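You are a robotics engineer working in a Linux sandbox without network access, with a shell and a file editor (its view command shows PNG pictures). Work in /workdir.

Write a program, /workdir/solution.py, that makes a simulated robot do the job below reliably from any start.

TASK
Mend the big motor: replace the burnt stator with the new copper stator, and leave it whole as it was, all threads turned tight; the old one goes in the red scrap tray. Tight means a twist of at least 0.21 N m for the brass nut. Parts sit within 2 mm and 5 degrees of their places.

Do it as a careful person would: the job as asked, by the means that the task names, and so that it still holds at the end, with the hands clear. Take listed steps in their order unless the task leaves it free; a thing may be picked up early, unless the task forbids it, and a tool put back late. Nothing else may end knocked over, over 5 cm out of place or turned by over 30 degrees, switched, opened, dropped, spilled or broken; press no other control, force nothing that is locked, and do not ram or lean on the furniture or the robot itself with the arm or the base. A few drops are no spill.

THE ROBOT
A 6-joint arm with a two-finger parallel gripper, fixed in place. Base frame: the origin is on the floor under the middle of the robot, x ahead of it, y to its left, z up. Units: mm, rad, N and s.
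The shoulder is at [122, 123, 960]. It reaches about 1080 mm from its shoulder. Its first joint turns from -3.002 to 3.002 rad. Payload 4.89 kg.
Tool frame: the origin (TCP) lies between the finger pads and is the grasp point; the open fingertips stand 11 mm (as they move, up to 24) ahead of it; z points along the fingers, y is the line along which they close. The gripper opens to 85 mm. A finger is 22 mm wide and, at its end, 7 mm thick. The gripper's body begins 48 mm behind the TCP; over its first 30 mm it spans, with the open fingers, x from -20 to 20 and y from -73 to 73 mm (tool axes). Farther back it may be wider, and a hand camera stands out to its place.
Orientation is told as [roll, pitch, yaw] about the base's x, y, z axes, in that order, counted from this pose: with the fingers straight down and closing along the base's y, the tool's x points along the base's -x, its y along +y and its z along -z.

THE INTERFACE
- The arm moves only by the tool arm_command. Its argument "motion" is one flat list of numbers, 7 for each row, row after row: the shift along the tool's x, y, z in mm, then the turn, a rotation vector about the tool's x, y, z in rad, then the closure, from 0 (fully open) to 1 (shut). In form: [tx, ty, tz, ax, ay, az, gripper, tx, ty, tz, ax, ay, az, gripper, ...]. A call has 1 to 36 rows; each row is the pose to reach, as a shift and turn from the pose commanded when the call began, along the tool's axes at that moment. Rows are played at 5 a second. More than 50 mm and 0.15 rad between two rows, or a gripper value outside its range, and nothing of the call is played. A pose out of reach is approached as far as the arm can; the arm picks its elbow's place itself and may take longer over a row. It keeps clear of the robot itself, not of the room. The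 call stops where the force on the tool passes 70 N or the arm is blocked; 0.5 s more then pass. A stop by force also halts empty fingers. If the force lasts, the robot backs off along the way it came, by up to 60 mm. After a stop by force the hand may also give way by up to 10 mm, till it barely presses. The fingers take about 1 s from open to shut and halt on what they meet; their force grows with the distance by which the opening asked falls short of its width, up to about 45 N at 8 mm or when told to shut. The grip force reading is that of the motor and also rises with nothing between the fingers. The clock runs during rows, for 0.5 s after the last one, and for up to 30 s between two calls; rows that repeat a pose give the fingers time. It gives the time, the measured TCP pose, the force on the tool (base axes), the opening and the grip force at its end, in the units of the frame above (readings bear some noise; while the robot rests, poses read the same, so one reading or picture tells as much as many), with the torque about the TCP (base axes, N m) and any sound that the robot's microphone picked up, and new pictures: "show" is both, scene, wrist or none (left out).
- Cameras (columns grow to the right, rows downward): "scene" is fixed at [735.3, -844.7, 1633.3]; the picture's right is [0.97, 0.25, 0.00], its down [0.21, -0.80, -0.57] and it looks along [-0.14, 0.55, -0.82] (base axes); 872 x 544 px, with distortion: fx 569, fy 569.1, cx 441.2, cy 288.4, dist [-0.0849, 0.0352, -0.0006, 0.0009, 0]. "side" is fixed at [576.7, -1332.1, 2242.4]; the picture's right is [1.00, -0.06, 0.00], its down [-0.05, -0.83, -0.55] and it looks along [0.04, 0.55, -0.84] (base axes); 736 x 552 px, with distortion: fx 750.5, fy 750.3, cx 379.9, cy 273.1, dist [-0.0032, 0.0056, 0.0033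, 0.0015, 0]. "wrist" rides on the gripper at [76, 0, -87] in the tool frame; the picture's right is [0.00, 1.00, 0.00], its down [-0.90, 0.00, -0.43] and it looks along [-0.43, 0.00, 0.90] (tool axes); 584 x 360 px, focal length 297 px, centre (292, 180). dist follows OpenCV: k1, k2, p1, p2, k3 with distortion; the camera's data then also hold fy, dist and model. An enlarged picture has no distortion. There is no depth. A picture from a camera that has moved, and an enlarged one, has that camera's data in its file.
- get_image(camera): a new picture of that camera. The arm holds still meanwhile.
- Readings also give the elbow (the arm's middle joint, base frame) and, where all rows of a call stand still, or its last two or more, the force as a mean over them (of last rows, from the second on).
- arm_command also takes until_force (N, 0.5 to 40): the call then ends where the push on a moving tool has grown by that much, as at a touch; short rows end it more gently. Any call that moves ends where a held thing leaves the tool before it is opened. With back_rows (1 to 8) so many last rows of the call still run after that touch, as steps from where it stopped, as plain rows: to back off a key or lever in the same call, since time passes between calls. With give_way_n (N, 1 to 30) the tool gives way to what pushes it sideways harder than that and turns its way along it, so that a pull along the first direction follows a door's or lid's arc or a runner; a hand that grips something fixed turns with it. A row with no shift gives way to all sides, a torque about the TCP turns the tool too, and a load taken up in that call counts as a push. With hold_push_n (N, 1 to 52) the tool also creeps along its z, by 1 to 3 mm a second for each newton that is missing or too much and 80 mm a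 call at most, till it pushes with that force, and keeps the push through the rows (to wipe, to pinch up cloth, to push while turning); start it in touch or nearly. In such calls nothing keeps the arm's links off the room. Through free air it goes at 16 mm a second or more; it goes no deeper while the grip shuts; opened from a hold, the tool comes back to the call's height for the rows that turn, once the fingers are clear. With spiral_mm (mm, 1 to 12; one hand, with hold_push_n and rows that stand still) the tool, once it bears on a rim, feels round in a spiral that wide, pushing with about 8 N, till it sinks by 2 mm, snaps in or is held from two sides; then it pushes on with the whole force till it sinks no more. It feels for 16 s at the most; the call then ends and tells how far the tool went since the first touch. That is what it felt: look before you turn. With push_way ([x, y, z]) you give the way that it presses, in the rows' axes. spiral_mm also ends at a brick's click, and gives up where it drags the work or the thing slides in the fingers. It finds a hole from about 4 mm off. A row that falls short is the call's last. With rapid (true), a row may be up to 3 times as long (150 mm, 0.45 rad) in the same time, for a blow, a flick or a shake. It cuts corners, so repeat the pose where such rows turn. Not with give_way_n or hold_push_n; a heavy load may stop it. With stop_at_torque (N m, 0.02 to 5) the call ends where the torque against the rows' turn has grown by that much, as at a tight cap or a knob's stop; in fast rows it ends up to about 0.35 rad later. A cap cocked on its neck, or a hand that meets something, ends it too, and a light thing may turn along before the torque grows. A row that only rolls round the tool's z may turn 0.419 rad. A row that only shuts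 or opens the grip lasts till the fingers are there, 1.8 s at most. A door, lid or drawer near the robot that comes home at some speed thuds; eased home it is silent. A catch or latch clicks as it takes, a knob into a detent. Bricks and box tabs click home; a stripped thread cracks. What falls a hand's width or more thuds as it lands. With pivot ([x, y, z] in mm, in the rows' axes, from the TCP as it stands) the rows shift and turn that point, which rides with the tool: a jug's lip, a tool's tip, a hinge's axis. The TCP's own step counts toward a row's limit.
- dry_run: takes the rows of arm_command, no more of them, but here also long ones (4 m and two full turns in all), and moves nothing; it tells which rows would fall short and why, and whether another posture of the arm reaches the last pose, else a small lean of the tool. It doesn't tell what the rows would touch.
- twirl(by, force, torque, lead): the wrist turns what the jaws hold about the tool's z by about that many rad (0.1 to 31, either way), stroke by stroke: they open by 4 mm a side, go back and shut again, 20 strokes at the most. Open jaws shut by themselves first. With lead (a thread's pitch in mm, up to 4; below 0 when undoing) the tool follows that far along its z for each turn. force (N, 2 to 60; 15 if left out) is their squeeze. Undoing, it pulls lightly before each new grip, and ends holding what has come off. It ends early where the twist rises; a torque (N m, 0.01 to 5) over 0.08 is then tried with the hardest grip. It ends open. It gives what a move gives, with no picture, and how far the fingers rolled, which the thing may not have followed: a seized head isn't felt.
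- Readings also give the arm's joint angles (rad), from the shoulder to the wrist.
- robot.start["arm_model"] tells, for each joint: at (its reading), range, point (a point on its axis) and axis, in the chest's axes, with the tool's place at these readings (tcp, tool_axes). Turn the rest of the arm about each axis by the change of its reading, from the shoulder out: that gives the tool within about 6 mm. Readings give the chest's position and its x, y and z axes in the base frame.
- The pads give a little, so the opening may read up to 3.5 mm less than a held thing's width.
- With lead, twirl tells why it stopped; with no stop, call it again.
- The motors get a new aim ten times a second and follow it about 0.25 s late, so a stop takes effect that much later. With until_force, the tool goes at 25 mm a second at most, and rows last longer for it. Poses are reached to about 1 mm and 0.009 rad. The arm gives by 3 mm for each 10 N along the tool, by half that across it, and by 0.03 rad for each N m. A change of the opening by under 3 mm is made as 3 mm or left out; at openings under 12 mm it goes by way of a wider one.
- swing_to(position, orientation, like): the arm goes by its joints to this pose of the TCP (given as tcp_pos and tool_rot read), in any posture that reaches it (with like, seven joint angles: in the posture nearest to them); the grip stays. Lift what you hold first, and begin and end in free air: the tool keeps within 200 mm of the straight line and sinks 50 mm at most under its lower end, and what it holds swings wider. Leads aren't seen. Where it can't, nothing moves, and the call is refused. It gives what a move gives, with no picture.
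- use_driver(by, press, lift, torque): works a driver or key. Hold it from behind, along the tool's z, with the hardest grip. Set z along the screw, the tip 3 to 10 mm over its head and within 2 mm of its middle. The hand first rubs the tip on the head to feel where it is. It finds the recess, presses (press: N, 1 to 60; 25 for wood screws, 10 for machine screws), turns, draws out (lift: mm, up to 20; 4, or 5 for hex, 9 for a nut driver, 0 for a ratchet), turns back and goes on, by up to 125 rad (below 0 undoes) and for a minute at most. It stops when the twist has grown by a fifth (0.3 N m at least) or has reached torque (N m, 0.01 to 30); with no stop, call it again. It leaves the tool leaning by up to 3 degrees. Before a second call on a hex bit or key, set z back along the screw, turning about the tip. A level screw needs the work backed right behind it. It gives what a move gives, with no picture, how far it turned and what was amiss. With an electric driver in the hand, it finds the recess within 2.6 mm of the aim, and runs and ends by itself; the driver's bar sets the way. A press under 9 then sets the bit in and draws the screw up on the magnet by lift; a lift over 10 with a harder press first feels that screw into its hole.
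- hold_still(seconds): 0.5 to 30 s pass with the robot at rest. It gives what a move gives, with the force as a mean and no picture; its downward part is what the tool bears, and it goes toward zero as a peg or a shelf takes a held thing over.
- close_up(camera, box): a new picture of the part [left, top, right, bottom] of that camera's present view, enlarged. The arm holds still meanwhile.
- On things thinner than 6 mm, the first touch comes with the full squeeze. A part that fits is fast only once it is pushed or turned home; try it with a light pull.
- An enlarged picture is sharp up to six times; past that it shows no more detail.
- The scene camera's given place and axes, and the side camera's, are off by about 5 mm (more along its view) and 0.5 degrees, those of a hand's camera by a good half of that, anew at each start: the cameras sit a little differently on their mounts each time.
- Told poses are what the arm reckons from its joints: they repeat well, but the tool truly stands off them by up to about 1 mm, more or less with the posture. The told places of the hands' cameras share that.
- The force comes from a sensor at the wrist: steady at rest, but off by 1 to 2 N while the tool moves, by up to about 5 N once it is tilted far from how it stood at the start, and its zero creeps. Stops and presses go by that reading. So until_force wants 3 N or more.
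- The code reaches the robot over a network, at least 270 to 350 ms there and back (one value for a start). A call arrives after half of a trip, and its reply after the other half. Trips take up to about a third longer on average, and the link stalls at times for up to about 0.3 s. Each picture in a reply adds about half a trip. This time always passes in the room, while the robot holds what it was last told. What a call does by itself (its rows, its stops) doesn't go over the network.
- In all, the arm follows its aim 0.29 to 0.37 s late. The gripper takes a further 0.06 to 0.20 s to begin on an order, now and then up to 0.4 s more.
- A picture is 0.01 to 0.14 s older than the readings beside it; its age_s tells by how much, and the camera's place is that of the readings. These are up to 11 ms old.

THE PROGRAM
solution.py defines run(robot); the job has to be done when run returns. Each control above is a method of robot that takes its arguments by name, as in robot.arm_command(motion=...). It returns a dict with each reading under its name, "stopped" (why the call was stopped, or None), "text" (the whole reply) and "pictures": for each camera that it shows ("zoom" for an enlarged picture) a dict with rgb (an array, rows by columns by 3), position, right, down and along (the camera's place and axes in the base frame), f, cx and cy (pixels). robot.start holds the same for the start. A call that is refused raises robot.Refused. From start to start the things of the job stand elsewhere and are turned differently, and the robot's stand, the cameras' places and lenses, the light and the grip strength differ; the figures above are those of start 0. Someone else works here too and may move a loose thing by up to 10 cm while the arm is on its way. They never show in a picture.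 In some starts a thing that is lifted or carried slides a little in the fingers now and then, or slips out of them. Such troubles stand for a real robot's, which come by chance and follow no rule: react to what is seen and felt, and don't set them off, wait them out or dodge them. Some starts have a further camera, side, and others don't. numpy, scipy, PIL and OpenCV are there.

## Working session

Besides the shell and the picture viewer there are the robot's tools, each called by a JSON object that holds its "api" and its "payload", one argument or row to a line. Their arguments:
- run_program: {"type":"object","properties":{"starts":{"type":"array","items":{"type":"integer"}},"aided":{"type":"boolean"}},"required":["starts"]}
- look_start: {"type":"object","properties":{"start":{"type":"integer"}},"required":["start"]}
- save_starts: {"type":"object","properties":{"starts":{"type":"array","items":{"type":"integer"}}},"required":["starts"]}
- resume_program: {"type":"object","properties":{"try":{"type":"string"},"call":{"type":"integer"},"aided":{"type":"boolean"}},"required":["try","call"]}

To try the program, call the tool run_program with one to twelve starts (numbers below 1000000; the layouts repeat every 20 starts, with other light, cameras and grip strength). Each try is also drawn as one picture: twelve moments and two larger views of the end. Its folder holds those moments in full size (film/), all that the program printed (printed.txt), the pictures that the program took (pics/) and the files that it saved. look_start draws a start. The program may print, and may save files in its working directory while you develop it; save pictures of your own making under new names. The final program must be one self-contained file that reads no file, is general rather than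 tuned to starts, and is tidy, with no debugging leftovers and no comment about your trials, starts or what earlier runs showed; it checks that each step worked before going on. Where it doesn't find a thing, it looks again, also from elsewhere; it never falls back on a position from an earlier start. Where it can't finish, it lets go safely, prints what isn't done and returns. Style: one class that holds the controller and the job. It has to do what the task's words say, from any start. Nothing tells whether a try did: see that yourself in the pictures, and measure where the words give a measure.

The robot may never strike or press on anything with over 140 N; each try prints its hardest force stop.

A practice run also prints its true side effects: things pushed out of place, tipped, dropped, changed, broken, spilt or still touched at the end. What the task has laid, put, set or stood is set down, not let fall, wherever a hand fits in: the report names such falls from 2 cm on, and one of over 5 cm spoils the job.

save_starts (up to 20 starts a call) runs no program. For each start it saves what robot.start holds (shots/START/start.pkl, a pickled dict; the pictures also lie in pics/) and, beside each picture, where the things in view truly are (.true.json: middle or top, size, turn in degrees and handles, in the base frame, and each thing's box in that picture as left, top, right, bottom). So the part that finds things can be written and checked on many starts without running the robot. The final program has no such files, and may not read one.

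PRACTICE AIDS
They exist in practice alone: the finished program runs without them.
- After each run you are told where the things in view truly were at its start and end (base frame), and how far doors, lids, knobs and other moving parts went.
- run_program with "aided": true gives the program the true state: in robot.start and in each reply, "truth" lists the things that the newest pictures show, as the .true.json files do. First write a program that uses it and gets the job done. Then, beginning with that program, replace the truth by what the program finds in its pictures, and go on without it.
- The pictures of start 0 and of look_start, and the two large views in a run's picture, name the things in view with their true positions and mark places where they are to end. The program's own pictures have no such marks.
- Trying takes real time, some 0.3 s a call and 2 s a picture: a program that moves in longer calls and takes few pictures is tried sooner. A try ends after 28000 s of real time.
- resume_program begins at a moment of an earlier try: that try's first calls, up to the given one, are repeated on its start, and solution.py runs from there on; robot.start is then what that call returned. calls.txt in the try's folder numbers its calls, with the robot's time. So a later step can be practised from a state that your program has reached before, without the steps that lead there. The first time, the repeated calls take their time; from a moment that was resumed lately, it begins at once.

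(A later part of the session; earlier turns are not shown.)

```bash
cd /workdir; cat dev/ctl.py | head -380
```

```text
class MotorRepair:
    """The controller and the job. A step that finds something amiss raises RuntimeError."""

    def __init__(self, robot):
        self.robot = robot
        self.closure = 0.0
        self.held = None
        self.grip = None  # the held part's top centre and axis in the tool frame
        self.note(robot.start)
        eye = make_view(robot.start["pictures"]["wrist"])
        self.eye_offset = self.rotation.T @ (eye.origin - self.position)
        self.eye_axes = self.rotation.T @ eye.axes

        stator = (41, 22, 17, 61, 12, (STATOR_TOP, STATOR_UNDERSIDE))
        self.nut = make_part("nut", 30, 15, 12.5, SHAFT_TOP, 0, (NUT_TOP, NUT_UNDERSIDE), BRASS)
        self.bell = make_part("bell", 50, 31, 22, 70.5, 6, (BELL_TOP, BELL_UNDERSIDE), DARK)
        self.burnt = make_part("burnt stator", *stator, DARK)
        self.copper = make_part("copper stator", *stator, COPPER)
        self.parts = (self.nut, self.bell, self.burnt, self.copper)

        self.foot = None  # where the motor's axis meets the bench
        self.frame = None  # the motor's axes: to the right, toward the card, up
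        self.card = None
        self.tray = None
        self.spots = []

    # Moving

    def note(self, reading):
        """Take in the arm's readings. The commanded pose (aim) starts anew from the measured one."""
        self.reading = reading
        self.position = np.array(reading["tcp_pos"], float)
        self.rotation = Rotation.from_euler("xyz", reading["tool_rot"]).as_matrix() @ FINGERS_DOWN
        self.wrist = reading["joint angles"][-1]
        self.aim, self.aim_rotation = self.position, self.rotation

    def play(self, shift, swing, count, hold=0, **guard):
        """Shift and turn the tool along its own axes; True if the guard ended the move."""
        aim, aim_rotation = self.aim + self.aim_rotation @ shift, self.aim_rotation @ turn(swing)
        shares = np.minimum(np.arange(1, count + hold + 1) / count, 1.0)
        rows = [[*share * shift, *share * swing, self.closure] for share in shares]
        self.note(self.robot.arm_command(motion=np.ravel(rows).tolist(), **guard))
        stopped, fell_short = self.reading["stopped"], "out of reach" in self.reading["text"]
        if not stopped and not fell_short:
            # Readings scatter about the commanded pose, so each corrects it only by a share.
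            self.aim = aim + 0.3 * (self.position - aim)
            self.aim_rotation = turn(0.3 * rotvec_of(self.rotation @ aim_rotation.T)) @ aim_rotation
        if self.held and not self.fingers_on(self.held):
            part, self.held = self.held, None
            raise RuntimeError(f"the {part.name} slipped out of the fingers")
        if fell_short or stopped and not guard:
            raise RuntimeError(f"a move ended early ({stopped or 'out of reach'})")
        return bool(stopped)

    def roll(self, angle, pitch=0.0, **guard):
        """Turn about the tool's z (clockwise from above if positive), following a thread."""
        return self.play(UP * pitch * angle / (2 * np.pi), UP * angle, int(abs(angle) / 0.35) + 1, **guard)

    def move(self, position, rotation=None, step=30.0, **guard):
        """Go straight to a pose. A large roll comes first, the way that the wrist has room for."""
        rotation = self.aim_rotation if rotation is None else rotation
        relative = self.aim_rotation.T @ rotation
        angle = np.arctan2(relative[1, 0] - relative[0, 1], relative[0, 0] + relative[1, 1])
        angle = wrap(self.wrist + angle) - self.wrist
        if abs(angle) > 0.4:
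            self.roll(angle)
        shift = self.aim_rotation.T @ (position - self.aim)
        swing = rotvec_of(self.aim_rotation.T @ rotation)
        count = int(max(np.linalg.norm(shift) / step, np.linalg.norm(swing) / 0.13)) + 1
        return self.play(shift, swing, min(count, 35), hold=1, **guard)

    def rise(self, height=TRAVEL):
        if self.aim[2] < self.foot[2] + height - 3:
            self.move(at_height(self.aim, self.foot[2] + height), step=18)

    def travel(self, position, rotation):
        """Go up, over and down to a pose, feeling the way over the last stretch."""
        if apart(position, self.aim) > 8 or np.abs(rotation - self.aim_rotation).max() > 0.1:
            height = TRAVEL + 25 * max(tilt_of(-rotation[:, 2]), tilt_of(-self.aim_rotation[:, 2]))
            self.rise(height)
            self.move(at_height(position, max(position[2], self.foot[2] + height)), rotation, step=48)
        if self.aim[2] > position[2] + 50:
            self.move(position + 25 * UP, rotation, step=18)
        if np.linalg.norm(position - self.aim) > 0.5 and self.move(position, rotation, step=6, until_force=8):
            raise RuntimeError("something is in the way")

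    def set_opening(self, opening):
        self.closure = float(np.clip(1 - opening / 85, 0, 1))
        self.play(np.zeros(3), np.zeros(3), 1, hold=3)

    def fingers_on(self, part):
        return -4 < self.reading["gripper_width"] - part.width < 1.3

    def squeeze(self, part):
        self.set_opening(0)
        if not self.fingers_on(part):
            raise RuntimeError(f"the fingers missed the {part.name}")

    def facing(self, angle=0.0):
        """Fingers down with the camera looking toward the card, or turned from that."""
        right, back, _ = self.frame.T
        return turn(angle * UP) @ np.column_stack([-back, -right, -UP])

    def go_to_lookout(self, lookout, extra_height=0.0):
        """Go to a pose that overlooks the bench, or as near to it as the arm reaches."""
        position = self.foot + self.frame @ lookout[:3] + extra_height * UP
        rotation = self.facing(lookout[3])
        for _ in range(10):
            if self.reaches(position, rotation):
                break
            position = position - 25 * unit(at_height(position, 0))
        self.rise()
        self.move(position, rotation)

    # Planning

    def clearance(self, points, part):
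        """The least distance from the points to the card, the motor, the tray and other parts."""
        solids = [(self.foot + height * UP, half, radius) for height, half, radius in MOTOR_SOLIDS]
        solids += [(other.top, 0, other.width / 2) for other in self.parts
                   if other is not part and other.top is not None]
        if self.tray is not None:
            solids += [(self.tray + self.frame @ [x * TRAY_HALF, y * TRAY_HALF, TRAY_RIM],
                        np.abs([y, x]) * TRAY_HALF, 5) for x, y in ((1, 0), (-1, 0), (0, 1), (0, -1))]
        line, inward = self.card
        gaps = [(line - points) @ (np.cos(CARD_LEAN) * inward - np.sin(CARD_LEAN) * UP) - 4]
        for top, half, radius in solids:
            local = (points - top) @ self.frame
            beside = np.linalg.norm(np.maximum(np.abs(local[:, :2]) - half, 0), axis=1) - radius
            gaps.append(np.maximum(beside, local[:, 2]))
        return np.min(gaps)

    def reaches(self, position, rotation):
        """Whether the arm gets to a pose and to the way up from it; the roll plays no part."""
        unwind = -self.wrist * UP
        swing = rotvec_of(aligning(UP, self.aim_rotation.T @ rotation[:, 2]) @ turn(unwind))
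        margin = 4 * unit(at_height(position, 0))
        rows = [[0, 0, 0, *unwind, self.closure]]
        rows += [[*self.aim_rotation.T @ (place + margin - self.aim), *swing, self.closure]
                 for place in (at_height(position, self.foot[2] + TRAVEL), position)]
        return "fall short" not in self.robot.dry_run(motion=np.ravel(rows).tolist())["text"]

    def plan(self, part, top, axis, grips):
        """The roomiest, most upright pose in reach that has the part in one of these grips."""
        outline, options = hand_outline(part.width), []
        right, back, _ = self.frame.T
        angles = wrap(np.arctan2(axis @ back, axis @ right) + np.arange(24) * np.pi / 12)
        for (offset, held_axis), angle in product(grips, angles):
            facing = self.facing(angle)
            rotation = aligning(UP, axis) @ aligning(facing @ held_axis, UP) @ facing
            position = top - rotation @ offset
            camera_side, _, fingers = rotation.T
            hand = position + outline @ rotation.T
            room = self.clearance(hand, part)
            wrist_has_room = camera_side @ unit(np.cross(np.cross(top, UP), fingers)) < 0.85
            if room > 0.5 and hand[:, 2].min() > self.foot[2] + 0.5 and wrist_has_room:
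                poor_view = max(-held_axis[0], 0)
                cost = 3 * abs(angle) + 25 * tilt_of(-fingers) - 15 * fingers @ back + 30 * poor_view
                options.append((cost - min(room, 12), position, rotation))
        too_far = np.inf
        for _, position, rotation in sorted(options, key=lambda option: option[0]):
            stretch = apart(position - 240 * rotation[:, 2], UP)
            if stretch < too_far - 10:
                if self.reaches(position, rotation):
                    return position, rotation
                too_far = stretch
        return None

    # Seeing

    def view_of(self, camera, picture):
        view = make_view(picture)
        if camera == "wrist":
            view.origin = self.position + self.rotation @ self.eye_offset
            view.axes = self.rotation @ self.eye_axes
        return view

    def look(self, camera="wrist"):
        return self.view_of(camera, self.robot.get_image(camera=camera)["pictures"][camera])

    def zoom(self, point, radius, camera="wrist"):
        whole = self.view_of(camera, self.robot.start["pictures"][camera])
        size = np.array(whole.rgb.shape[1::-1])
        pixels = radius * whole.focal[0] / np.linalg.norm(point - whole.origin)
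        half = size * np.clip(pixels / size[1], 1 / 12, 1 / 2)
        middle = np.clip(project(whole, point), half, size - half)
        box = np.rint([*middle - half, *middle + half]).astype(int).tolist()
        return self.view_of(camera, self.robot.close_up(camera=camera, box=box)["pictures"]["zoom"])

    def on_shaft(self, part, top):
        return apart(top, self.foot) < 3 and part.seat - 5 < top[2] - self.foot[2] < SHAFT_TOP + part.height

    def measure(self, part, guess, axis=UP, reach=10):
        """The face of the part that shows in a close-up of the guessed place, or None."""
        view = self.zoom(guess, part.width / 2 + reach)
        face = None
        if part is not self.nut and self.on_shaft(part, guess):
            hub = (part.faces[0][1][0], (-0.8, 1))  # the shaft hides the bore and the hub's far edge
            face = find_face(view, [[hub]], likely_poses(view, part, guess, UP)[:2], 4, may_tilt=False)
        if not face or not self.on_shaft(part, face.centre):
            face = find_face(view, part.faces, likely_poses(view, part, guess, axis), reach)
        if face and (part is self.copper or part is self.burnt):
            red, _, blue = sample(view, view.rgb, face.centre + 14 * circle(face.axis, 60)[None])[0].T
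            if (np.median(red - blue) > 35) != (part is self.copper):
                return None
        return face

    def sighted(self, part, guess, axis=UP, reach=10):
        """Measure a part that the hand does not hold, and remember how it lies."""
        face = self.measure(part, guess, axis, reach)
        if face:
            part.top, part.inverted = face.centre, face.inverted
            part.axis = face.axis if tilt_of(face.axis) > 0.06 else UP
        return bool(face)

    def search(self, part):
        """Look the bench over from one lookout after another until the part is seen."""
        part.top = None
        for lookout in LOOKOUTS:
            self.go_to_lookout(lookout)
            guesses = [self.foot + part.seat * UP] + part_guesses(self.look(), part, self.foot, self.card)
            if any(self.sighted(part, guess, reach=20) for guess in guesses):
                return
        raise RuntimeError(f"the {part.name} is not in sight")

    def set_frame(self, back):
        self.frame = np.column_stack([np.cross(back, UP), back, UP])

    def find_motor(self):
        """Guess the motor's place from afar, then confirm its nut with the hand's camera."""
        views = [self.look(camera) for camera in self.robot.start["pictures"]]
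        for view in views:
            for guess in motor_guesses(view, USUAL_BENCH)[:2]:
                self.foot = guess - SHAFT_TOP * UP
                self.set_frame(card_side(views, self.foot, plate_angle(view, self.foot)))
                self.rise(330)
                self.go_to_lookout(LOOKOUTS[0], extra_height=50)
                for near in motor_guesses(self.look(), USUAL_BENCH)[:1] + [guess]:
                    face = self.measure(self.nut, near, reach=25)
                    if face and tilt_of(face.axis) < 0.2:
                        self.foot = face.centre - SHAFT_TOP * UP
                        return
        self.move(self.aim + 30 * UP, turn(-0.8 * UP) @ self.aim_rotation)
        raise RuntimeError("the motor is not in sight")

    def touch_nut(self):
        """From over the nut, square the frame to the plate and feel the height of the nut's top."""
        self.travel(self.foot + (SHAFT_TOP + 70) * UP, self.facing())
        if not self.sighted(self.nut, self.foot + SHAFT_TOP * UP):
            raise RuntimeError("the nut is not on the motor")
        back = self.frame[:, 1]
        skew = wrap(4 * (plate_angle(self.look(), self.foot) - np.arctan2(back[1], back[0]))) / 4
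        self.set_frame(turn(skew * UP) @ back)
        self.set_opening(0)
        contact = self.nut.top + fingertip(0) * UP
        self.travel(contact + 12 * UP, self.facing())
        if not self.move(contact - 10 * UP, step=2, until_force=4):
            raise RuntimeError("the fingers did not meet the nut")
        self.foot = at_height(contact, self.position[2] - fingertip(0) - SHAFT_TOP)
        self.rise()
        self.set_opening(85)

    def calibrate(self):
        """Fit the motor's axis and the camera's true mount to views of the nut from all round."""
        self.touch_nut()
        top, sightings = self.foot + SHAFT_TOP * UP, []
        for *offset, angle in CALIBRATION:
            self.move(top + self.frame @ offset, self.facing(angle))
            face = self.measure(self.nut, top)
            if face:
                seen = self.rotation.T @ (face.centre - self.position) - self.eye_offset
                sightings.append((self.position, self.rotation, seen))
        if len(sightings) < len(CALIBRATION) - 2:
            raise RuntimeError("the nut shows too poorly to calibrate on")

        def misfit(x):
            errors = []
            for position, rotation, seen in sightings:
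                ray = rotation @ turn(x[3:6] / 100) @ seen
                error = position + rotation @ (self.eye_offset + x[:3]) + ray - top - [*x[6:], 0]
                errors.append(10 * (error - 0.8 * unit(ray) * (error @ unit(ray))))
            return np.concatenate(errors + [x[:3] / 3, x[3:6] * 2])

        fit = least_squares(misfit, np.zeros(8), loss="soft_l1")
        if np.median(np.abs(fit.fun)) > 3:
            raise RuntimeError("the views of the nut disagree")
        self.eye_offset = self.eye_offset + fit.x[:3]
        self.eye_axes = turn(fit.x[3:6] / 100) @ self.eye_axes
        self.foot = self.foot + [*fit.x[6:], 0]
        for part in (self.nut, self.bell, self.burnt):
            part.top, part.axis = self.foot + part.seat * UP, UP

    def survey(self):
        """Find the card, the tray and the bare parts of the bench."""
        self.go_to_lookout(LOOKOUTS[0])
        view = self.look()
        self.card = card_foot(view, self.foot, self.frame[:, 1])
        self.spots = bare_spots(view, self.foot)
        self.tray = tray_middle(view, self.foot)
        for lookout in LOOKOUTS[1:]:
            if self.tray is None:
                self.go_to_lookout(lookout)
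                self.tray = tray_middle(self.look(), self.foot)
        if self.tray is None:
            raise RuntimeError("the scrap tray is not in sight")

    # Handling

    def approach(self, part):
        """Bring the open fingers round the part, following it if it has been moved."""
        for _ in range(TRIES):
            if part.top is None:
                self.search(part)
            was = copy(part)
            pose = (part.inverted and self.plan(part, part.top, part.axis, [grip_on(part, STEEP)])
                    or self.plan(part, part.top, part.axis, [grip_on(part, lean) for lean in LEANS]))
            if pose is None:
                part.top = None
                raise RuntimeError(f"the hand cannot get at the {part.name}")
            position, rotation = pose
            self.set_opening(part.width + 20)
            for height in (HOVER, 0):
                self.travel(position + part.top - was.top + height * UP, rotation)
                if not self.sighted(part, part.top, part.axis):
                    part.top = None
                if (part.top is None or np.linalg.norm(part.top - was.top) > 4
                        or tilt_of(part.axis, was.axis) > 0.15 or part.inverted != was.inverted):
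                    break
            else:
                return
        raise RuntimeError(f"the {part.name} does not stay in sight")

    def pick(self, part):
        self.approach(part)
        if part is self.nut and self.on_shaft(part, part.top):
            self.unscrew()
        else:
            self.squeeze(part)
        self.grip = (self.rotation.T @ (part.top - self.position), self.rotation.T @ part.axis)
        self.held, part.top = part, None
        self.rise()

    def held_face(self):
        return self.position + self.rotation @ self.grip[0], self.rotation @ self.grip[1]

    def steer(self, top, axis):
        """Bring the held part's face to this place, however it sits in the fingers.

        Over the motor, its teeth or spokes are also lined up with the plate.
        """
        part = self.held
        for _ in range(TRIES):
            face = self.measure(part, *self.held_face())
            if face is None:
                raise RuntimeError(f"the {part.name} does not show in the fingers")
            self.grip = (self.rotation.T @ (face.centre - self.position), self.rotation.T @ face.axis)
            held_axis, rotation, skew = self.aim_rotation @ self.grip[1], self.aim_rotation, 0.0
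            if tilt_of(held_axis, axis) > 0.02:
                rotation = aligning(held_axis, axis) @ rotation
            if part.folds and apart(top, self.foot) < 1:
                skew = pattern_turn(face, part.folds, self.frame) - BELL_DRAG * (part is self.bell)
                rotation = turn(-skew * UP) @ rotation
            self.move(top - rotation @ self.grip[0], rotation, step=5)
            if max(tilt_of(held_axis, axis), abs(skew)) < 0.05 and apart(face.centre, top) < 2.5:
                return
        raise RuntimeError(f"the {part.name} does not line up")

    def carry(self, top, axis=UP):
        pose = self.plan(self.held, top, axis, [self.grip])
        if pose is None:
            raise RuntimeError(f"there is no room to put the {self.held.name}")
        self.travel(*pose)
        self.steer(top, axis)

    def lower(self, level):
        """Lower the held part till it touches; True if its top is then at this level."""
        drop = self.held_face()[0][2] - level + 4
        touched = self.move(self.aim - drop * UP, step=2, until_force=6)
```

```bash
cd /workdir; cat dev/ctl.py | tail -n +381; cat dev/trace.py; cat dev/build.sh; cat dev/lg.py
```

```text
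        return touched and abs(self.held_face()[0][2] - level) < 2.5

    def release(self):
        """Open the fingers, draw back and see that the part stays as it was put."""
        part, (top, axis) = self.held, self.held_face()
        self.held = None
        self.set_opening(part.width + 16)
        self.move(self.aim + HOVER * UP, step=10)
        if not self.sighted(part, top, axis) or tilt_of(part.axis, axis) > 0.12:
            raise RuntimeError(f"the {part.name} did not stay as it was put")

    def put_down(self, ground, axis=UP):
        top = resting(self.held, ground, axis)
        self.carry(top + 14 * UP, axis)
        if not self.lower(top[2]):
            raise RuntimeError(f"the {self.held.name} met something on its way down")
        self.release()

    def free_spots(self):
        taken = [part.top for part in self.parts if part.top is not None]
        return [spot for spot in self.spots if all(apart(spot, place) > 80 for place in taken)]

    def park(self):
        part = self.held
        for spot in self.free_spots():
            top = resting(part, spot, UP)
            if self.reaches(top, self.facing()) and self.plan(part, top, UP, [self.grip]):
                return self.put_down(spot)
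        raise RuntimeError(f"there is no room to park the {part.name}")

    def lay_down(self):
        """Lay an inverted part on its rim, where the hand can get at its top from the other side."""
        part, back = self.held, self.frame[:, 1]
        for spot, axis in product(self.free_spots(), (back, -back)):
            if (self.plan(part, resting(part, spot, axis), axis, [self.grip])
                    and self.plan(part, resting(part, spot, -axis), -axis, [grip_on(part, STEEP)])):
                self.put_down(spot, axis)
                part.top, part.axis, part.inverted = part.top - part.height * part.axis, -part.axis, False
                return
        raise RuntimeError(f"there is no room to turn the {part.name} over")

    def scrap(self):
        """Set the held part down in the middle of the tray."""
        part = self.held
        for _ in range(TRIES):
            self.travel(self.tray + 150 * UP, self.facing())
            expected, self.tray = self.tray, tray_middle(self.look(), self.tray)
            if self.tray is None:
                raise RuntimeError("the scrap tray is gone from its place")
            if apart(self.tray, expected) < 12:
                break
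        self.put_down(self.tray + TRAY_FLOOR * UP)
        view = self.look()
        floor = part.top - part.height * UP + 32 * circle(UP, 60)[None]
        if sample(view, tinted(view, RED), floor).mean() < 0.5:
            raise RuntimeError(f"the {part.name} is not in the tray")

    def mount(self):
        """Slide the held part down the shaft to its seat; the nut stops where its thread begins."""
        part = self.held
        level = self.foot[2] + (THREAD_START if part is self.nut else part.seat)
        for _ in range(3):
            self.carry(self.foot + (SHAFT_TOP + part.height + 12) * UP)
            if self.lower(level):
                self.release()
                if not self.on_shaft(part, part.top) or abs(part.top[2] - level) > 2:
                    raise RuntimeError(f"the {part.name} is not on its seat")
                return
        raise RuntimeError(f"the {part.name} does not go down the shaft")

    def take_to(self, part, place):
        """Pick a part up and place it. One that is awkward to grip is first stood on the bench."""
        for _ in range(TRIES):
            self.pick(part)
            lean = tilt_of(-self.grip[1])
            if part.inverted and lean > STEEP - 0.15:
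                self.lay_down()
            elif part.inverted or lean > 0.15 and place != self.park:
                self.park()
            else:
                return place()
        raise RuntimeError(f"the {part.name} cannot be gripped upright")

    # The nut

    def place_on_nut(self, wrist):
        """With open fingers, roll the wrist to this angle and centre the hand on the nut."""
        self.set_opening(self.nut.width + 12)
        self.roll(wrist - self.wrist)
        rotation = aligning(self.aim_rotation[:, 2], -UP) @ self.aim_rotation
        self.move(self.nut.top - rotation @ grip_on(self.nut, 0)[0], rotation, step=5)

    def turn_nut(self, angle, **guard):
        """Turn the gripped nut along its thread; True if the guard ended the turn."""
        before = self.wrist
        stopped = self.roll(angle, PITCH, **guard)
        height = self.nut.top[2] - self.foot[2] - PITCH * (self.wrist - before) / (2 * np.pi)
        self.nut.top = self.foot + np.clip(height, SHAFT_TOP, THREAD_START) * UP
        return stopped

    def unscrew(self):
        """Undo the nut stroke by stroke until a light pull lifts it."""
        self.nut.top = at_height(self.foot, self.nut.top[2])
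        for _ in range(12):
            self.place_on_nut(STROKE)
            self.squeeze(self.nut)
            self.turn_nut(-2 * STROKE)
            if not self.move(self.aim + 5 * UP, step=1, until_force=5):
                self.nut.top = self.nut.top + 5 * UP
                return
        raise RuntimeError("the nut does not come off")

    def screw_down(self):
        """Run the nut down its thread until it bears on the bell."""
        self.nut.top = at_height(self.foot, self.nut.top[2])
        for _ in range(12):
            self.place_on_nut(-STROKE)
            self.squeeze(self.nut)
            self.move(self.aim - UP)
            if self.turn_nut(2 * STROKE, stop_at_torque=0.15):
                return
        raise RuntimeError("the nut's thread does not take")

    def tighten(self):
        """Twist the nut in rising steps; the pads may slip in the last, but the first must hold."""
        reached = []
        for twist in TWISTS:
            self.place_on_nut(0.0)
            self.note(self.robot.twirl(by=1.5, force=20, torque=twist, lead=PITCH))
            reached.append("rose to the torque" in (self.reading["stopped"] or ""))
        self.set_opening(self.nut.width + 12)
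        if not any(reached):
            raise RuntimeError("the nut does not get tight")

    def fasten(self):
        nut = self.nut
        if nut.top is None or not self.on_shaft(nut, nut.top):
            self.take_to(nut, self.mount)
        self.approach(nut)
        if not self.on_shaft(nut, nut.top):
            raise RuntimeError("the nut has left the shaft")
        self.screw_down()
        self.tighten()
        self.move(self.aim + 20 * UP)
        self.move(self.foot + (SHAFT_TOP + HOVER) * UP, self.facing())
        if not self.sighted(nut, nut.top) or abs(nut.top[2] - self.foot[2] - SHAFT_TOP) > 1.5:
            self.take_to(nut, self.park)
            raise RuntimeError("the nut went tight before it was down")

    # The job

    def let_go(self):
        """Set down whatever is held, open the fingers and draw back."""
        if self.held:
            try:
                self.park()
            except RuntimeError:
                if self.held:
                    self.held = None
                    self.move(at_height(self.aim, self.foot[2]), step=4, until_force=6)
        self.set_opening(self.reading["gripper_width"] + 16)
        if self.foot is not None:
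            self.rise()

    def persist(self, step, *arguments):
        """Do a step; after a setback let go, look round afresh and do it again."""
        for attempt in range(TRIES):
            try:
                if attempt and self.spots:
                    self.survey()
                return step(*arguments)
            except (RuntimeError, self.robot.Refused) as trouble:
                print(f"Setback: {trouble}.")
                self.let_go()
        raise RuntimeError("too many setbacks")

    def work(self):
        steps = [
            ("find the motor", self.find_motor),
            ("measure the motor", self.calibrate),
            ("look the bench over", self.survey),
            ("find the copper stator", self.search, self.copper),
            ("take the nut off", self.take_to, self.nut, self.park),
            ("take the bell off", self.take_to, self.bell, self.park),
            ("scrap the burnt stator", self.take_to, self.burnt, self.scrap),
            ("fit the copper stator", self.take_to, self.copper, self.mount),
            ("fit the bell", self.take_to, self.bell, self.mount),
            ("fit and tighten the nut", self.fasten),
            ("draw the hand clear", self.go_to_lookout, LOOKOUTS[0]),
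        ]
        for done, (_, step, *arguments) in enumerate(steps):
            try:
                self.persist(step, *arguments)
            except (RuntimeError, self.robot.Refused) as trouble:
                print(f"Stopped: {trouble}. Not done: {'; '.join(name for name, *_ in steps[done:])}.")
                return
        print("The motor has its copper stator, the nut is tight and the burnt stator is in the tray.")


def run(robot):
    MotorRepair(robot).work()


# ---- development trace (not part of the final program) ----
import time as _time, pickle as _pickle, traceback as _tb
_me=[]; _log=open('log.txt','w'); _depth=[0]; _truth={}; _n=[0]; _q=[0]
np.set_printoptions(precision=2,suppress=True,linewidth=200)
def _w(*a): print(' '*_depth[0],*a,file=_log,flush=True)
def _f(x):
    if isinstance(x,SimpleNamespace): return getattr(x,'name','view')
    if isinstance(x,np.ndarray): return str(np.round(x,2)) if x.ndim==1 else 'R'
    if isinstance(x,(tuple,list)): return '('+','.join(_f(y) for y in x[:3])+')'
    if callable(x): return x.__name__
    if isinstance(x,float): return '%.2f'%x
    return str(x)
_TN={'nut':'brass nut','bell':'large motor bell','burnt stator':'burnt stator','copper stator':'copper stator'}
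class _Robot:
    def __init__(s,r): s._r=r; s.start=r.start; s.Refused=r.Refused
    def __getattr__(s,k):
        f=getattr(s._r,k)
        def g(**kw):
            rep=f(**kw)
            for t in rep.get('truth',[]) or []:
                if 'centre' in t: _truth[t['name']]=t
            if k=='arm_command' and rep['stopped'] and 'left the tool' in rep['stopped'] and _me:
                m=_me[0]; p=(np.array(rep['tcp_pos'])-m.foot)@m.frame; _w('!SLIP at',np.round(p)); print('SLIP',m.held and m.held.name,np.round(p))
            if k=='twirl': _w('twirl',kw['torque'],rep['stopped'],rep.get('fingers rolled'))
            if k=='arm_command':
                if rep['stopped'] and 'changed by as much' not in rep['stopped']: _w('!STOP',rep['clock'],rep['stopped'][:160],rep['gripper_width'])
                for l in rep['text'].split('\n'):
                    if 'sound' in l or 'heard' in l or 'out of reach' in l: _w('!TEXT',l[:160])
            return rep
        return g
_fr=fit_rings
def fit_rings(*a):
    r=_fr(*a); _q[0]=max(_q[0],r[0]); return r
def _wrap(name):
    f=getattr(MotorRepair,name)
    def g(s,*a,**k):
        head=name+'('+', '.join(_f(x) for x in a)+')'
        leaf=name in('measure','lower','plan','turn_nut','squeeze','twist','reaches')
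        if not leaf: _w('%.0f'%s.reading['clock'],head)
        _depth[0]+=1; _q[0]=0
        try: r=f(s,*a,**k)
        except RuntimeError as e:
            _depth[0]-=1; _w('!RAISE',name,e); raise
        _depth[0]-=1; x=''
        if name=='measure':
            t=_truth.get(_TN[a[0].name]); x='q %.2f'%_q[0]
            if r: x+=' tilt %.1f%s'%(np.degrees(tilt_of(r.axis)),' INV'*r.inverted)
            if t: x+=' true %s tilt %s yaw %s'%(t['centre'],t['tilt'],t['yaw'])
            _pickle.dump(dict(view=s._view,part=a[0].name,args=a[1:],kw=k,result=r and (r.centre,r.axis,r.inverted),truth=dict(_truth)),open('z_%03d.pkl'%_n[0],'wb')); x+=' z%d'%_n[0]; _n[0]+=1
            _w('%.0f'%s.reading['clock'],'measure',a[0].name,_f(a[1]),'->',_f(r.centre) if r else '!None',x); return r
        if name=='plan' and r: x='lean %.0f yaw %.0f'%(np.degrees(tilt_of(-r[1][:,2])),np.degrees(np.arctan2(-r[1][0,1],r[1][1,1])))
        if name=='plan': head='plan '+a[0].name
        if name=='lower': x='top %s F %s'%(_f(s.held_face()[0]),s.reading['contact_force'])
        if name in('turn_nut','squeeze'): x='w %s gf %s F %s T %s j6 %.2f z %.1f'%(s.reading['gripper_width'],s.reading['grasp_force'],s.reading['contact_force'],s.reading['wrist_torque'][2],s.wrist,s.position[2])
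        if name in('calibrate','touch_nut','find_motor'): x='foot %s eye %s frame %.1f'%(_f(s.foot),_f(s.eye_offset),np.degrees(np.arctan2(s.frame[1,0],s.frame[0,0])))
        if name=='survey': x='tray %s card %s spots %d'%(_f(s.tray),_f((s.card[0]-s.foot)@s.card[1]),len(s.spots))
        if name=='twist': print('%.2f'%r,end=' ',file=_log); return r
        if leaf or x: _w('%.0f'%s.reading['clock'],head if leaf else name,'->',_f(r),x)
        return r
    g.__name__=name; setattr(MotorRepair,name,g)
for _m in 'measure lower plan turn_nut squeeze calibrate touch_nut find_motor survey search approach pick carry release park lay_down scrap mount unscrew screw_down tighten let_go'.split(): _wrap(_m)
_pl=MotorRepair.play; _ef=open('err.txt','w')
def _play(s,shift,swing,count,hold=0,**g):
    r=_pl(s,shift,swing,count,hold,**g)
    print(s.reading['clock'],np.linalg.norm(shift),np.linalg.norm(swing),int(r),np.linalg.norm(s.reading['contact_force']),*(s.position-s.aim),*Rotation.from_matrix(s.rotation@s.aim_rotation.T).as_rotvec(),file=_ef,flush=True); return r
MotorRepair.play=_play
_vo=MotorRepair.view_of
def _view_of(s,c,p):
    v=_vo(s,c,p); s._view=SimpleNamespace(**{**vars(v),'rgb':p['rgb']}); return v
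MotorRepair.view_of=_view_of
_lk=MotorRepair.look
def _look(s,c='wrist'):
    v=_lk(s,c); _pickle.dump(dict(view=s._view,truth=dict(_truth),foot=s.foot),open('f_%03d.pkl'%_n[0],'wb')); _w('look',c,'f%d'%_n[0]); _n[0]+=1; return v
MotorRepair.look=_look
def run(robot):
    try: _me.append(MotorRepair(_Robot(robot))); _me[0].work()
    except Exception:
        _w(_tb.format_exc()); print(_tb.format_exc()[-600:])
#!/bin/bash
cd /workdir
if [ "$1" = final ]; then cat dev/top.py dev/ctl.py > solution.py; else cat dev/top.py dev/ctl.py dev/trace.py > solution.py; fi
python3 -m py_compile solution.py && wc -l solution.py
import sys,re
run,a,b=sys.argv[1],float(sys.argv[2]),float(sys.argv[3]); t=0
for l in open('/workdir/runs/%s/log.txt'%run):
    m=re.match(r'\s*(\d+) ',l)
    if m: t=int(m.group(1))
    if not a<=t<=b or re.search(r'turn_nut|look |plan .*-> None| (approach|release|carry)\(',l): continue
    m=re.search(r'!None q (\S+)',l)
    if m and float(m.group(1))<0.4 and len(sys.argv)<5: continue
    l=re.sub(r'(measure [a-z ]+) \[[^\]]*\] ',r'\1 ',l); l=re.sub(r'(\d)\.\d+(?=[ \]])(?<!q 0\.\d\d)',r'\1',l) if 0 else l
    l=re.sub(r'\[([^\]]*)\]',lambda m:'['+' '.join('%.0f'%float(x) for x in m.group(1).replace(',',' ').split())+']',l)
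    print(re.sub(r' +',' ',l.strip())[:150].replace('measure ','m ').replace(' stator',''))
```

```bash
cd /workdir; ls runs | tail -15; grep -n '!' runs/025_start217/log.txt | head -30
```

```text
024_start209
024_start210
024_start211
025_start212
025_start213
025_start214
025_start215
025_start216
025_start217
025_start218
025_start219
025_start221
025_start222
025_start226
025_start227
27:  60 measure copper stator [ 572.92 -403.45  801.36] -> !None q 0.35 z17
53:   !SLIP at [-86. -98. 130.]
54:   !STOP 194.7 stopped in row 4: the held thing left the tool; the commanded pose is now the measured one 0.0
55:   !TEXT heard: thud
56:  !RAISE carry the nut slipped out of the fingers
57: !RAISE park the nut slipped out of the fingers
66:    202 measure nut [ 572.92 -403.45  825.86] -> !None q 0.28 z23
70:  !RAISE approach the hand cannot get at the nut
71: !RAISE pick the hand cannot get at the nut
80:    214 measure nut [ 572.92 -403.45  825.86] -> !None q 0.27 z27
84:  !RAISE approach the hand cannot get at the nut
85: !RAISE pick the hand cannot get at the nut
94:    226 measure nut [ 572.92 -403.45  825.86] -> !None q 0.23 z31
98:  !RAISE approach the hand cannot get at the nut
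99: !RAISE pick the hand cannot get at the nut
108:    238 measure nut [ 572.92 -403.45  825.86] -> !None q 0.29 z35
225:   !STOP 626.7 stopped in row 13: the torque grew by the amount asked; the commanded pose is now the measured one 29.1
```

```bash
cd /workdir; sed -n 45,135p runs/025_start217/log.txt | cut -c1-170; ls runs/025_start217 runs/025_start217/film
```

```text
   166 squeeze(nut) -> None w 30.1 gf 39.2 F [-0.1, -0.7, 0.8] T -0.01 j6 2.85 z 843.0
   170 turn_nut(-5.70) -> False w 30.1 gf 40.4 F [0.2, 0.0, 1.1] T -0.02 j6 -2.85 z 844.2
   182 squeeze(nut) -> None w 30.1 gf 39.8 F [-0.1, -0.5, 0.4] T -0.01 j6 2.85 z 844.2
   186 turn_nut(-5.70) -> False w 30.1 gf 40.4 F [0.2, 0.5, 1.1] T -0.01 j6 -2.85 z 844.8
 190 park()
  190 plan nut -> ([ 443.17 -413.66  766.7 ],R) lean 0 yaw 46
  190 carry([ 442.92 -413.45  769.36], [0. 0. 1.])
   190 plan nut -> ([ 443.17 -413.66  780.7 ],R) lean 0 yaw 46
   !SLIP at [-86. -98. 130.]
   !STOP 194.7 stopped in row 4: the held thing left the tool; the commanded pose is now the measured one 0.0
   !TEXT heard: thud
  !RAISE carry the nut slipped out of the fingers
 !RAISE park the nut slipped out of the fingers
 195 let_go()
 197 survey()
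  look wrist f21
 200 survey -> None tray [ 458.92 -275.45  740.36] card 113.00 spots 60
 200 pick(nut)
  200 approach(nut)
   200 search(nut)
    look wrist f22
    202 measure nut [ 572.92 -403.45  825.86] -> !None q 0.28 z23
    202 measure nut [ 490.92 -451.45  755.36] -> [ 490.29 -448.1   753.08] q 0.94 tilt 0.4 INV z24
   202 plan nut -> None 
   202 plan nut -> None 
  !RAISE approach the hand cannot get at the nut
 !RAISE pick the hand cannot get at the nut
 202 let_go()
 210 survey()
  look wrist f25
 212 survey -> None tray [ 458.92 -275.45  740.36] card 114.00 spots 60
 212 pick(nut)
  212 approach(nut)
   212 search(nut)
    look wrist f26
    214 measure nut [ 572.92 -403.45  825.86] -> !None q 0.27 z27
    214 measure nut [ 490.92 -449.45  755.36] -> [ 490.48 -447.29  752.65] q 0.89 tilt 0.2 INV z28
   214 plan nut -> None 
   214 plan nut -> None 
  !RAISE approach the hand cannot get at the nut
 !RAISE pick the hand cannot get at the nut
 214 let_go()
 222 survey()
  look wrist f29
 223 survey -> None tray [ 458.92 -275.45  740.36] card 113.00 spots 60
 223 pick(nut)
  223 approach(nut)
   223 search(nut)
    look wrist f30
    226 measure nut [ 572.92 -403.45  825.86] -> !None q 0.23 z31
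    226 measure nut [ 490.92 -449.45  755.36] -> [ 490.58 -447.79  752.97] q 0.93 tilt 0.4 INV z32
   226 plan nut -> None 
   226 plan nut -> None 
  !RAISE approach the hand cannot get at the nut
 !RAISE pick the hand cannot get at the nut
 226 let_go()
 234 survey()
  look wrist f33
 235 survey -> None tray [ 458.92 -275.45  740.36] card 114.00 spots 60
 235 pick(nut)
  235 approach(nut)
   235 search(nut)
    look wrist f34
    238 measure nut [ 572.92 -403.45  825.86] -> !None q 0.29 z35
    238 measure nut [ 490.92 -451.45  755.36] -> [ 490.2  -448.07  753.51] q 0.89 tilt 0.3 INV z36
   238 plan nut -> ([ 475.85 -452.09  763.08],R) lean 57 yaw -164
   256 measure nut [ 490.2  -448.07  753.51] -> [ 490.68 -447.83  754.44] q 0.90 tilt 0.5 INV z37
   259 measure nut [ 490.68 -447.83  754.44] -> [ 490.6  -448.08  755.3 ] q 0.90 tilt 0.3 INV z38
  262 squeeze(nut) -> None w 29.1 gf 39.1 F [-2.9, -0.2, 2.2] T -0.08 j6 1.38 z 764.0
 265 lay_down()
  265 plan nut -> ([ 430.18 -403.82  769.78],R) lean 33 yaw -134
  265 plan nut -> ([ 406.99 -427.66  770.27],R) lean 33 yaw 46
  265 carry([ 424.16 -410.09  769.36], [0.7  0.72 0.  ])
   265 plan nut -> ([ 430.18 -403.82  783.78],R) lean 33 yaw -134
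   277 measure nut [ 424.18 -409.88  769.08] -> [ 423.78 -410.1   767.72] q 0.93 tilt 92.8 INV z39
  282 lower(755.36) -> True top [ 424.07 -410.38  754.59] F [1.3, -1.4, 0.6]
  282 release()
   286 measure nut [ 424.07 -410.38  754.59] -> [ 424.32 -410.9   754.26] q 0.77 tilt 89.9 INV z40
 286 pick(nut)
  286 approach(nut)
   286 plan nut -> ([ 407.11 -428.46  769.14],R) lean 33 yaw 46
   301 measure nut [ 413.82 -421.61  754.24] -> [ 413.92 -421.19  754.37] q 0.92 tilt 89.9 z41
   304 measure nut [ 413.92 -421.19  754.37] -> [ 414.23 -421.09  754.57] q 0.84 tilt 88.5 z42
  307 squeeze(nut) -> None w 28.8 gf 40.0 F [-1.3, 0.3, 0.9] T -0.09 j6 -2.22 z 769.9
 310 park()
  310 plan nut -> ([ 406.07 -423.36  765.05],R) lean 56 yaw -149
  310 carry([ 418.92 -415.45  769.36], [0. 0. 1.])
   310 plan nut -> ([ 406.07 -423.36  779.05],R) lean 56 yaw -149
   322 measure nut [ 418.92 -415.15  768.82] -> [ 418.84 -415.25  769.06] q 1.00 tilt 0.5 z43
  326 lower(755.36) -> True top [ 419.34 -415.25  755.56] F [-2.1, 0.5, 1.7]
  326 release()
runs/025_start217:
calls.txt
err.txt
f_000.pkl
f_001.pkl
f_002.pkl
f_003.pkl
f_006.pkl
f_015.pkl
f_016.pkl
f_021.pkl
f_022.pkl
f_025.pkl
f_026.pkl
f_029.pkl
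f_030.pkl
f_033.pkl
f_034.pkl
f_051.pkl
f_054.pkl
film
film.png
log.txt
pics
printed.txt
solution.py
z_004.pkl
z_005.pkl
z_007.pkl
z_008.pkl
z_009.pkl
z_010.pkl
z_011.pkl
z_012.pkl
z_013.pkl
z_014.pkl
z_017.pkl
z_018.pkl
z_019.pkl
z_020.pkl
z_023.pkl
z_024.pkl
z_027.pkl
z_028.pkl
z_031.pkl
z_032.pkl
z_035.pkl
z_036.pkl
z_037.pkl
z_038.pkl
z_039.pkl
z_040.pkl
z_041.pkl
z_042.pkl
z_043.pkl
z_044.pkl
z_045.pkl
z_046.pkl
z_047.pkl
z_048.pkl
z_049.pkl
z_050.pkl
z_052.pkl
z_053.pkl
z_055.pkl
z_056.pkl
z_057.pkl
z_058.pkl
z_059.pkl
z_060.pkl
z_061.pkl
z_062.pkl
z_063.pkl
z_064.pkl
z_065.pkl
z_066.pkl
z_067.pkl
z_068.pkl
z_069.pkl
z_070.pkl
z_071.pkl

runs/025_start217/film:
00_0s.png
01_32s.png
02_55s.png
03_90s.png
04_121s.png
05_172s.png
06_219s.png
07_305s.png
08_377s.png
09_518s.png
10_612s.png
11_693s.png
```

```bash
cd /workdir; for r in runs/024_* runs/025_*; do echo $r $(grep -o 'calibrate -> .*frame .*' $r/log.txt | grep -o 'frame .*') $(grep -o 'find_motor -> .*frame .*' $r/log.txt | grep -o 'frame .*'); done; cat runs/025_start215/printed.txt | head; sed -n 1,30p runs/025_start215/log.txt | cut -c1-160
```

```text
runs/024_start200
runs/024_start201
runs/024_start202
runs/024_start203
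runs/024_start204
runs/024_start205
runs/024_start206
runs/024_start207
runs/024_start208
runs/024_start209
runs/024_start210
runs/024_start211
runs/025_start212 frame -44.3 frame -45.7
runs/025_start213 frame -44.6 frame -46.1
runs/025_start214 frame -45.2 frame -49.7
runs/025_start215 frame -44.1 frame -41.8
runs/025_start216 frame -44.5 frame -46.5
runs/025_start217 frame -44.4 frame -42.2
runs/025_start218 frame -44.9 frame -47.4
runs/025_start219 frame -45.3 frame -50.5
runs/025_start221 frame -44.2 frame -43.1
runs/025_start222 frame -44.8 frame -44.6
runs/025_start226 frame -44.9 frame -49.2
runs/025_start227 frame -43.7 frame -44.6
SLIP nut [ -86. -103.   68.]
Setback: the nut slipped out of the fingers.
SLIP nut [ -85. -103.  131.]
Setback: the nut slipped out of the fingers.
The motor has its copper stator, the nut is tight and the burnt stator is in the tray.
 0 find_motor()
  look scene f0
  look wrist f1
  look side f2
  look wrist f3
  7 measure nut [ 639.  -333.   825.5] -> [ 641.85 -328.5   821.84] q 0.57 tilt 0.9 z4
 7 find_motor -> None foot [ 641.85 -328.5   736.34] eye [ 77.5   0.1 -86.5] frame -41.8
 7 calibrate()
  7 touch_nut()
   11 measure nut [ 641.85 -328.5   821.84] -> [ 642.51 -330.16  823.  ] q 0.81 tilt 0.7 z5
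   look wrist f6
  24 touch_nut -> None foot [ 642.51 -330.16  739.76] eye [ 77.5   0.1 -86.5] frame -44.1
  25 measure nut [ 642.51 -330.16  825.26] -> [ 642.64 -330.03  823.03] q 0.95 tilt 0.5 z7
  27 measure nut [ 642.51 -330.16  825.26] -> [ 642.66 -329.81  823.29] q 0.89 tilt 0.7 z8
  29 measure nut [ 642.51 -330.16  825.26] -> [ 643.12 -330.37  822.67] q 0.95 tilt 0.3 z9
  31 measure nut [ 642.51 -330.16  825.26] -> [ 642.39 -330.14  823.32] q 0.92 tilt 0.5 z10
  36 measure nut [ 642.51 -330.16  825.26] -> [ 641.16 -331.33  823.5 ] q 0.89 tilt 0.5 z11
  39 measure nut [ 642.51 -330.16  825.26] -> [ 642.74 -330.22  823.59] q 0.86 tilt 0.6 z12
  43 measure nut [ 642.51 -330.16  825.26] -> [ 645.18 -331.99  823.2 ] q 0.90 tilt 0.7 z13
  47 measure nut [ 642.51 -330.16  825.26] -> [ 643.72 -334.3   823.71] q 0.96 tilt 0.5 z14
 47 calibrate -> None foot [ 643.08 -332.32  739.76] eye [ 78.68  -1.73 -88.12] frame -44.1
 47 survey()
  look wrist f15
 54 survey -> None tray [ 529.08 -202.32  739.76] card 117.00 spots 60
 54 search(copper stator)
  look wrist f16
  56 measure copper stator [ 643.08 -332.32  800.76] -> !None q 0.32 z17
  56 measure copper stator [ 725.08 -460.32  761.76] -> [ 727.81 -459.39  759.65] q 0.90 tilt 0.2 z18
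 56 pick(nut)
  56 approach(nut)
```

```bash
cd /workdir; sed -n '/mount/,$p' runs/025_start215/log.txt | cut -c1-170 | head -90
```

```text
 347 mount()
  347 carry([ 643.08 -332.32  859.26])
   347 plan copper stator -> ([ 643.32 -332.41  864.68],R) lean 0 yaw 46
   350 measure copper stator [ 642.86 -332.1   859.38] -> [ 642.76 -332.68  859.43] q 0.97 tilt 0.3 z47
   352 measure copper stator [ 642.78 -332.6   859.53] -> [ 642.68 -332.67  859.69] q 0.98 tilt 0.2 z48
  362 lower(800.76) -> True top [ 643.38 -332.36  800.99] F [-0.5, -0.1, 0.4]
  362 release()
   366 measure copper stator [ 643.38 -332.36  800.99] -> [ 643.17 -332.07  800.6 ] q 0.97 tilt 0.0 z49
 366 pick(bell)
  366 approach(bell)
   366 plan bell -> ([ 473.4  -392.55  769.74],R) lean 0 yaw 46
   375 measure bell [ 473.4  -392.55  770.65] -> [ 473.28 -392.76  770.79] q 0.90 tilt 0.7 z50
   378 measure bell [ 473.28 -392.76  770.79] -> [ 473.76 -392.7   770.69] q 0.92 tilt 0.4 z51
  381 squeeze(bell) -> None w 49.9 gf 42.6 F [-0.4, -0.1, 0.0] T 0.04 j6 -1.80 z 769.9
 384 mount()
  384 carry([ 643.08 -332.32  868.26])
   384 plan bell -> ([ 642.62 -332.32  867.47],R) lean 0 yaw 46
   388 measure bell [ 642.86 -333.2   868.59] -> [ 642.74 -333.13  868.82] q 0.97 tilt 0.4 z52
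   390 measure bell [ 642.73 -333.1   868.52] -> [ 642.8  -333.03  868.42] q 0.97 tilt 0.3 z53
  399 lower(810.26) -> True top [ 642.8  -332.13  811.42] F [-0.4, -0.2, 0.1]
  399 release()
   404 measure bell [ 642.8  -332.13  811.42] -> [ 642.86 -332.2   810.24] q 0.97 tilt 0.0 z54
 404 pick(nut)
  404 approach(nut)
   404 plan nut -> ([ 564.69 -416.33  765.86],R) lean 0 yaw 46
   413 measure nut [ 564.69 -416.33  754.65] -> [ 564.44 -416.33  754.79] q 1.00 tilt 0.5 z55
   417 measure nut [ 564.44 -416.33  754.79] -> [ 564.82 -416.57  754.84] q 0.92 tilt 0.2 z56
  419 squeeze(nut) -> None w 29.7 gf 43.9 F [-0.3, 0.1, 0.4] T 0.05 j6 -1.70 z 765.8
 422 mount()
  422 carry([ 643.08 -332.32  852.26])
   422 plan nut -> ([ 643.06 -332.15  863.22],R) lean 0 yaw 46
   425 measure nut [ 643.59 -332.61  851.84] -> [ 643.59 -332.6   851.8 ] q 0.94 tilt 0.7 z57
  430 lower(832.76) -> True top [ 643.21 -332.42  833.3 ] F [-0.2, -0.2, 0.4]
  430 release()
   435 measure nut [ 643.21 -332.42  833.3 ] -> [ 643.05 -332.26  832.53] q 0.89 tilt 0.1 z58
 435 approach(nut)
  435 plan nut -> ([ 643.05 -332.26  843.74],R) lean 0 yaw 46
  437 measure nut [ 643.05 -332.26  832.53] -> [ 643.   -332.14  832.36] q 0.93 tilt 0.0 z59
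  440 measure nut [ 643.   -332.14  832.36] -> [ 642.99 -332.32  832.9 ] q 0.90 tilt 0.7 z60
 440 screw_down()
  448 squeeze(nut) -> None w 29.7 gf 43.1 F [-0.3, 0.0, 0.2] T 0.07 j6 -2.85 z 843.8
  454 turn_nut(5.70) -> False w 29.2 gf 43.8 F [-0.1, 0.6, 2.7] T 0.06 j6 2.85 z 842.6
  463 squeeze(nut) -> None w 29.7 gf 43.3 F [0.9, 0.4, 0.3] T 0.04 j6 -2.84 z 842.9
  469 turn_nut(5.70) -> False w 29.7 gf 44.2 F [-0.3, 0.2, 2.9] T 0.06 j6 2.86 z 841.8
  479 squeeze(nut) -> None w 29.7 gf 44.1 F [0.8, 0.9, -0.1] T 0.04 j6 -2.85 z 841.8
  484 turn_nut(5.70) -> False w 29.7 gf 43.8 F [-0.1, 0.1, 2.8] T 0.05 j6 2.85 z 840.3
  494 squeeze(nut) -> None w 29.9 gf 43.6 F [1.2, 0.8, 0.2] T 0.01 j6 -2.85 z 840.5
  499 turn_nut(5.70) -> False w 29.9 gf 44.2 F [0.3, -0.5, 3.1] T 0.07 j6 2.85 z 839.5
  509 squeeze(nut) -> None w 29.9 gf 43.6 F [1.3, -1.9, 0.3] T 0.03 j6 -2.85 z 839.4
  515 turn_nut(5.70) -> False w 29.9 gf 44.0 F [-0.3, -0.2, 2.7] T 0.05 j6 2.85 z 838.5
  525 squeeze(nut) -> None w 29.9 gf 43.5 F [-0.3, 0.2, 0.2] T 0.01 j6 -2.85 z 838.1
  530 turn_nut(5.70) -> False w 29.9 gf 44.3 F [-0.6, 0.4, 2.9] T 0.07 j6 2.85 z 837.1
  540 squeeze(nut) -> None w 29.7 gf 44.4 F [-0.2, 0.4, 0.1] T 0.01 j6 -2.85 z 837.2
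   !STOP 545.4 stopped in row 12: the torque grew by the amount asked; the commanded pose is now the measured one 29.2
  545 turn_nut(5.70) -> True w 29.2 gf 43.9 F [-0.2, 0.1, 0.3] T -0.05 j6 0.69 z 836.4
 545 tighten()
  twirl 0.3 the twist at the wrist rose to the torque asked for 0.698
  twirl 0.45 the twist at the wrist rose to the torque asked for 0.471
  twirl 0.45 the twist at the wrist rose to the torque asked for 0.157
 610 measure nut [ 643.08 -332.32  825.39] -> [ 643.37 -332.13  824.8 ] q 0.89 tilt 0.0 z61
```

```bash
cd /workdir; sed -n '/mount/,$p' runs/025_start213/log.txt | cut -c1-150 | head -30; grep -c . runs/025_start213/log.txt; grep -n 'search\|!' runs/025_start213/log.txt | cut -c1-150
```

```text
 362 mount()
  362 carry([ 749.53 -438.78  860.16])
   362 plan copper stator -> ([ 749.46 -439.24  865.85],R) lean 0 yaw 45
   366 measure copper stator [ 749.78 -439.04  860.22] -> [ 749.96 -439.33  860.47] q 0.94 tilt 0.4 z39
  376 lower(801.66) -> True top [ 749.35 -438.81  801.67] F [0.6, 0.4, 0.5]
  376 release()
   380 measure copper stator [ 749.35 -438.81  801.67] -> [ 748.92 -438.9   801.96] q 0.93 tilt 0.0 z40
 380 pick(bell)
  380 approach(bell)
   380 plan bell -> ([ 655.62 -524.86  771.05],R) lean 0 yaw 45
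   391 measure bell [ 655.62 -524.86  771.96] -> !None q 0.24 z41
   391 search(bell)
    look wrist f42
    398 measure bell [ 749.53 -438.78  811.16] -> !None q 0.44 z43
    398 measure bell [ 671.53 -596.78  771.66] -> [ 670.65 -597.23  772.07] q 0.81 tilt 5.7 z44
   398 plan bell -> ([ 670.61 -597.16  771.17],R) lean 6 yaw 44
   411 measure bell [ 670.65 -597.23  772.07] -> [ 670.84 -597.85  772.38] q 0.86 tilt 0.7 z45
   415 measure bell [ 670.84 -597.85  772.38] -> [ 671.08 -597.42  772.46] q 0.74 tilt 0.5 z46
  418 squeeze(bell) -> None w 50.9 gf 39.9 F [-0.7, 0.9, 2.7] T 0.02 j6 -1.70 z 772.4
 420 mount()
  420 carry([ 749.53 -438.78  869.16])
   420 plan bell -> ([ 749.17 -439.27  869.1 ],R) lean 5 yaw 45
   424 measure bell [ 749.97 -438.81  869.36] -> [ 749.21 -438.49  868.92] q 0.71 tilt 2.5 z47
   426 measure bell [ 749.28 -439.42  869.29] -> [ 749.51 -439.12  868.82] q 0.74 tilt 1.2 z48
  436 lower(811.16) -> True top [ 749.52 -438.92  811.62] F [0.2, -0.4, 0.7]
  436 release()
   441 measure bell [ 749.52 -438.92  811.62] -> [ 749.24 -439.4   812.32] q 0.92 tilt 0.0 z49
 441 pick(nut)
  441 approach(nut)
   441 plan nut -> ([ 621.7  -450.27  767.01],R) lean 0 yaw 45
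170
16:  36 measure nut [ 749.96 -438.69  826.16] -> !None q 0.43 z10
25: 64 search(copper stator)
27:  67 measure copper stator [ 749.53 -438.78  801.66] -> !None q 0.38 z17
116:   391 measure bell [ 655.62 -524.86  771.96] -> !None q 0.24 z41
117:   391 search(bell)
119:    398 measure bell [ 749.53 -438.78  811.16] -> !None q 0.44 z43
164:   !STOP 595.4 stopped in row 13: the torque grew by the amount asked; the commanded pose is now the measured one 29.3
```

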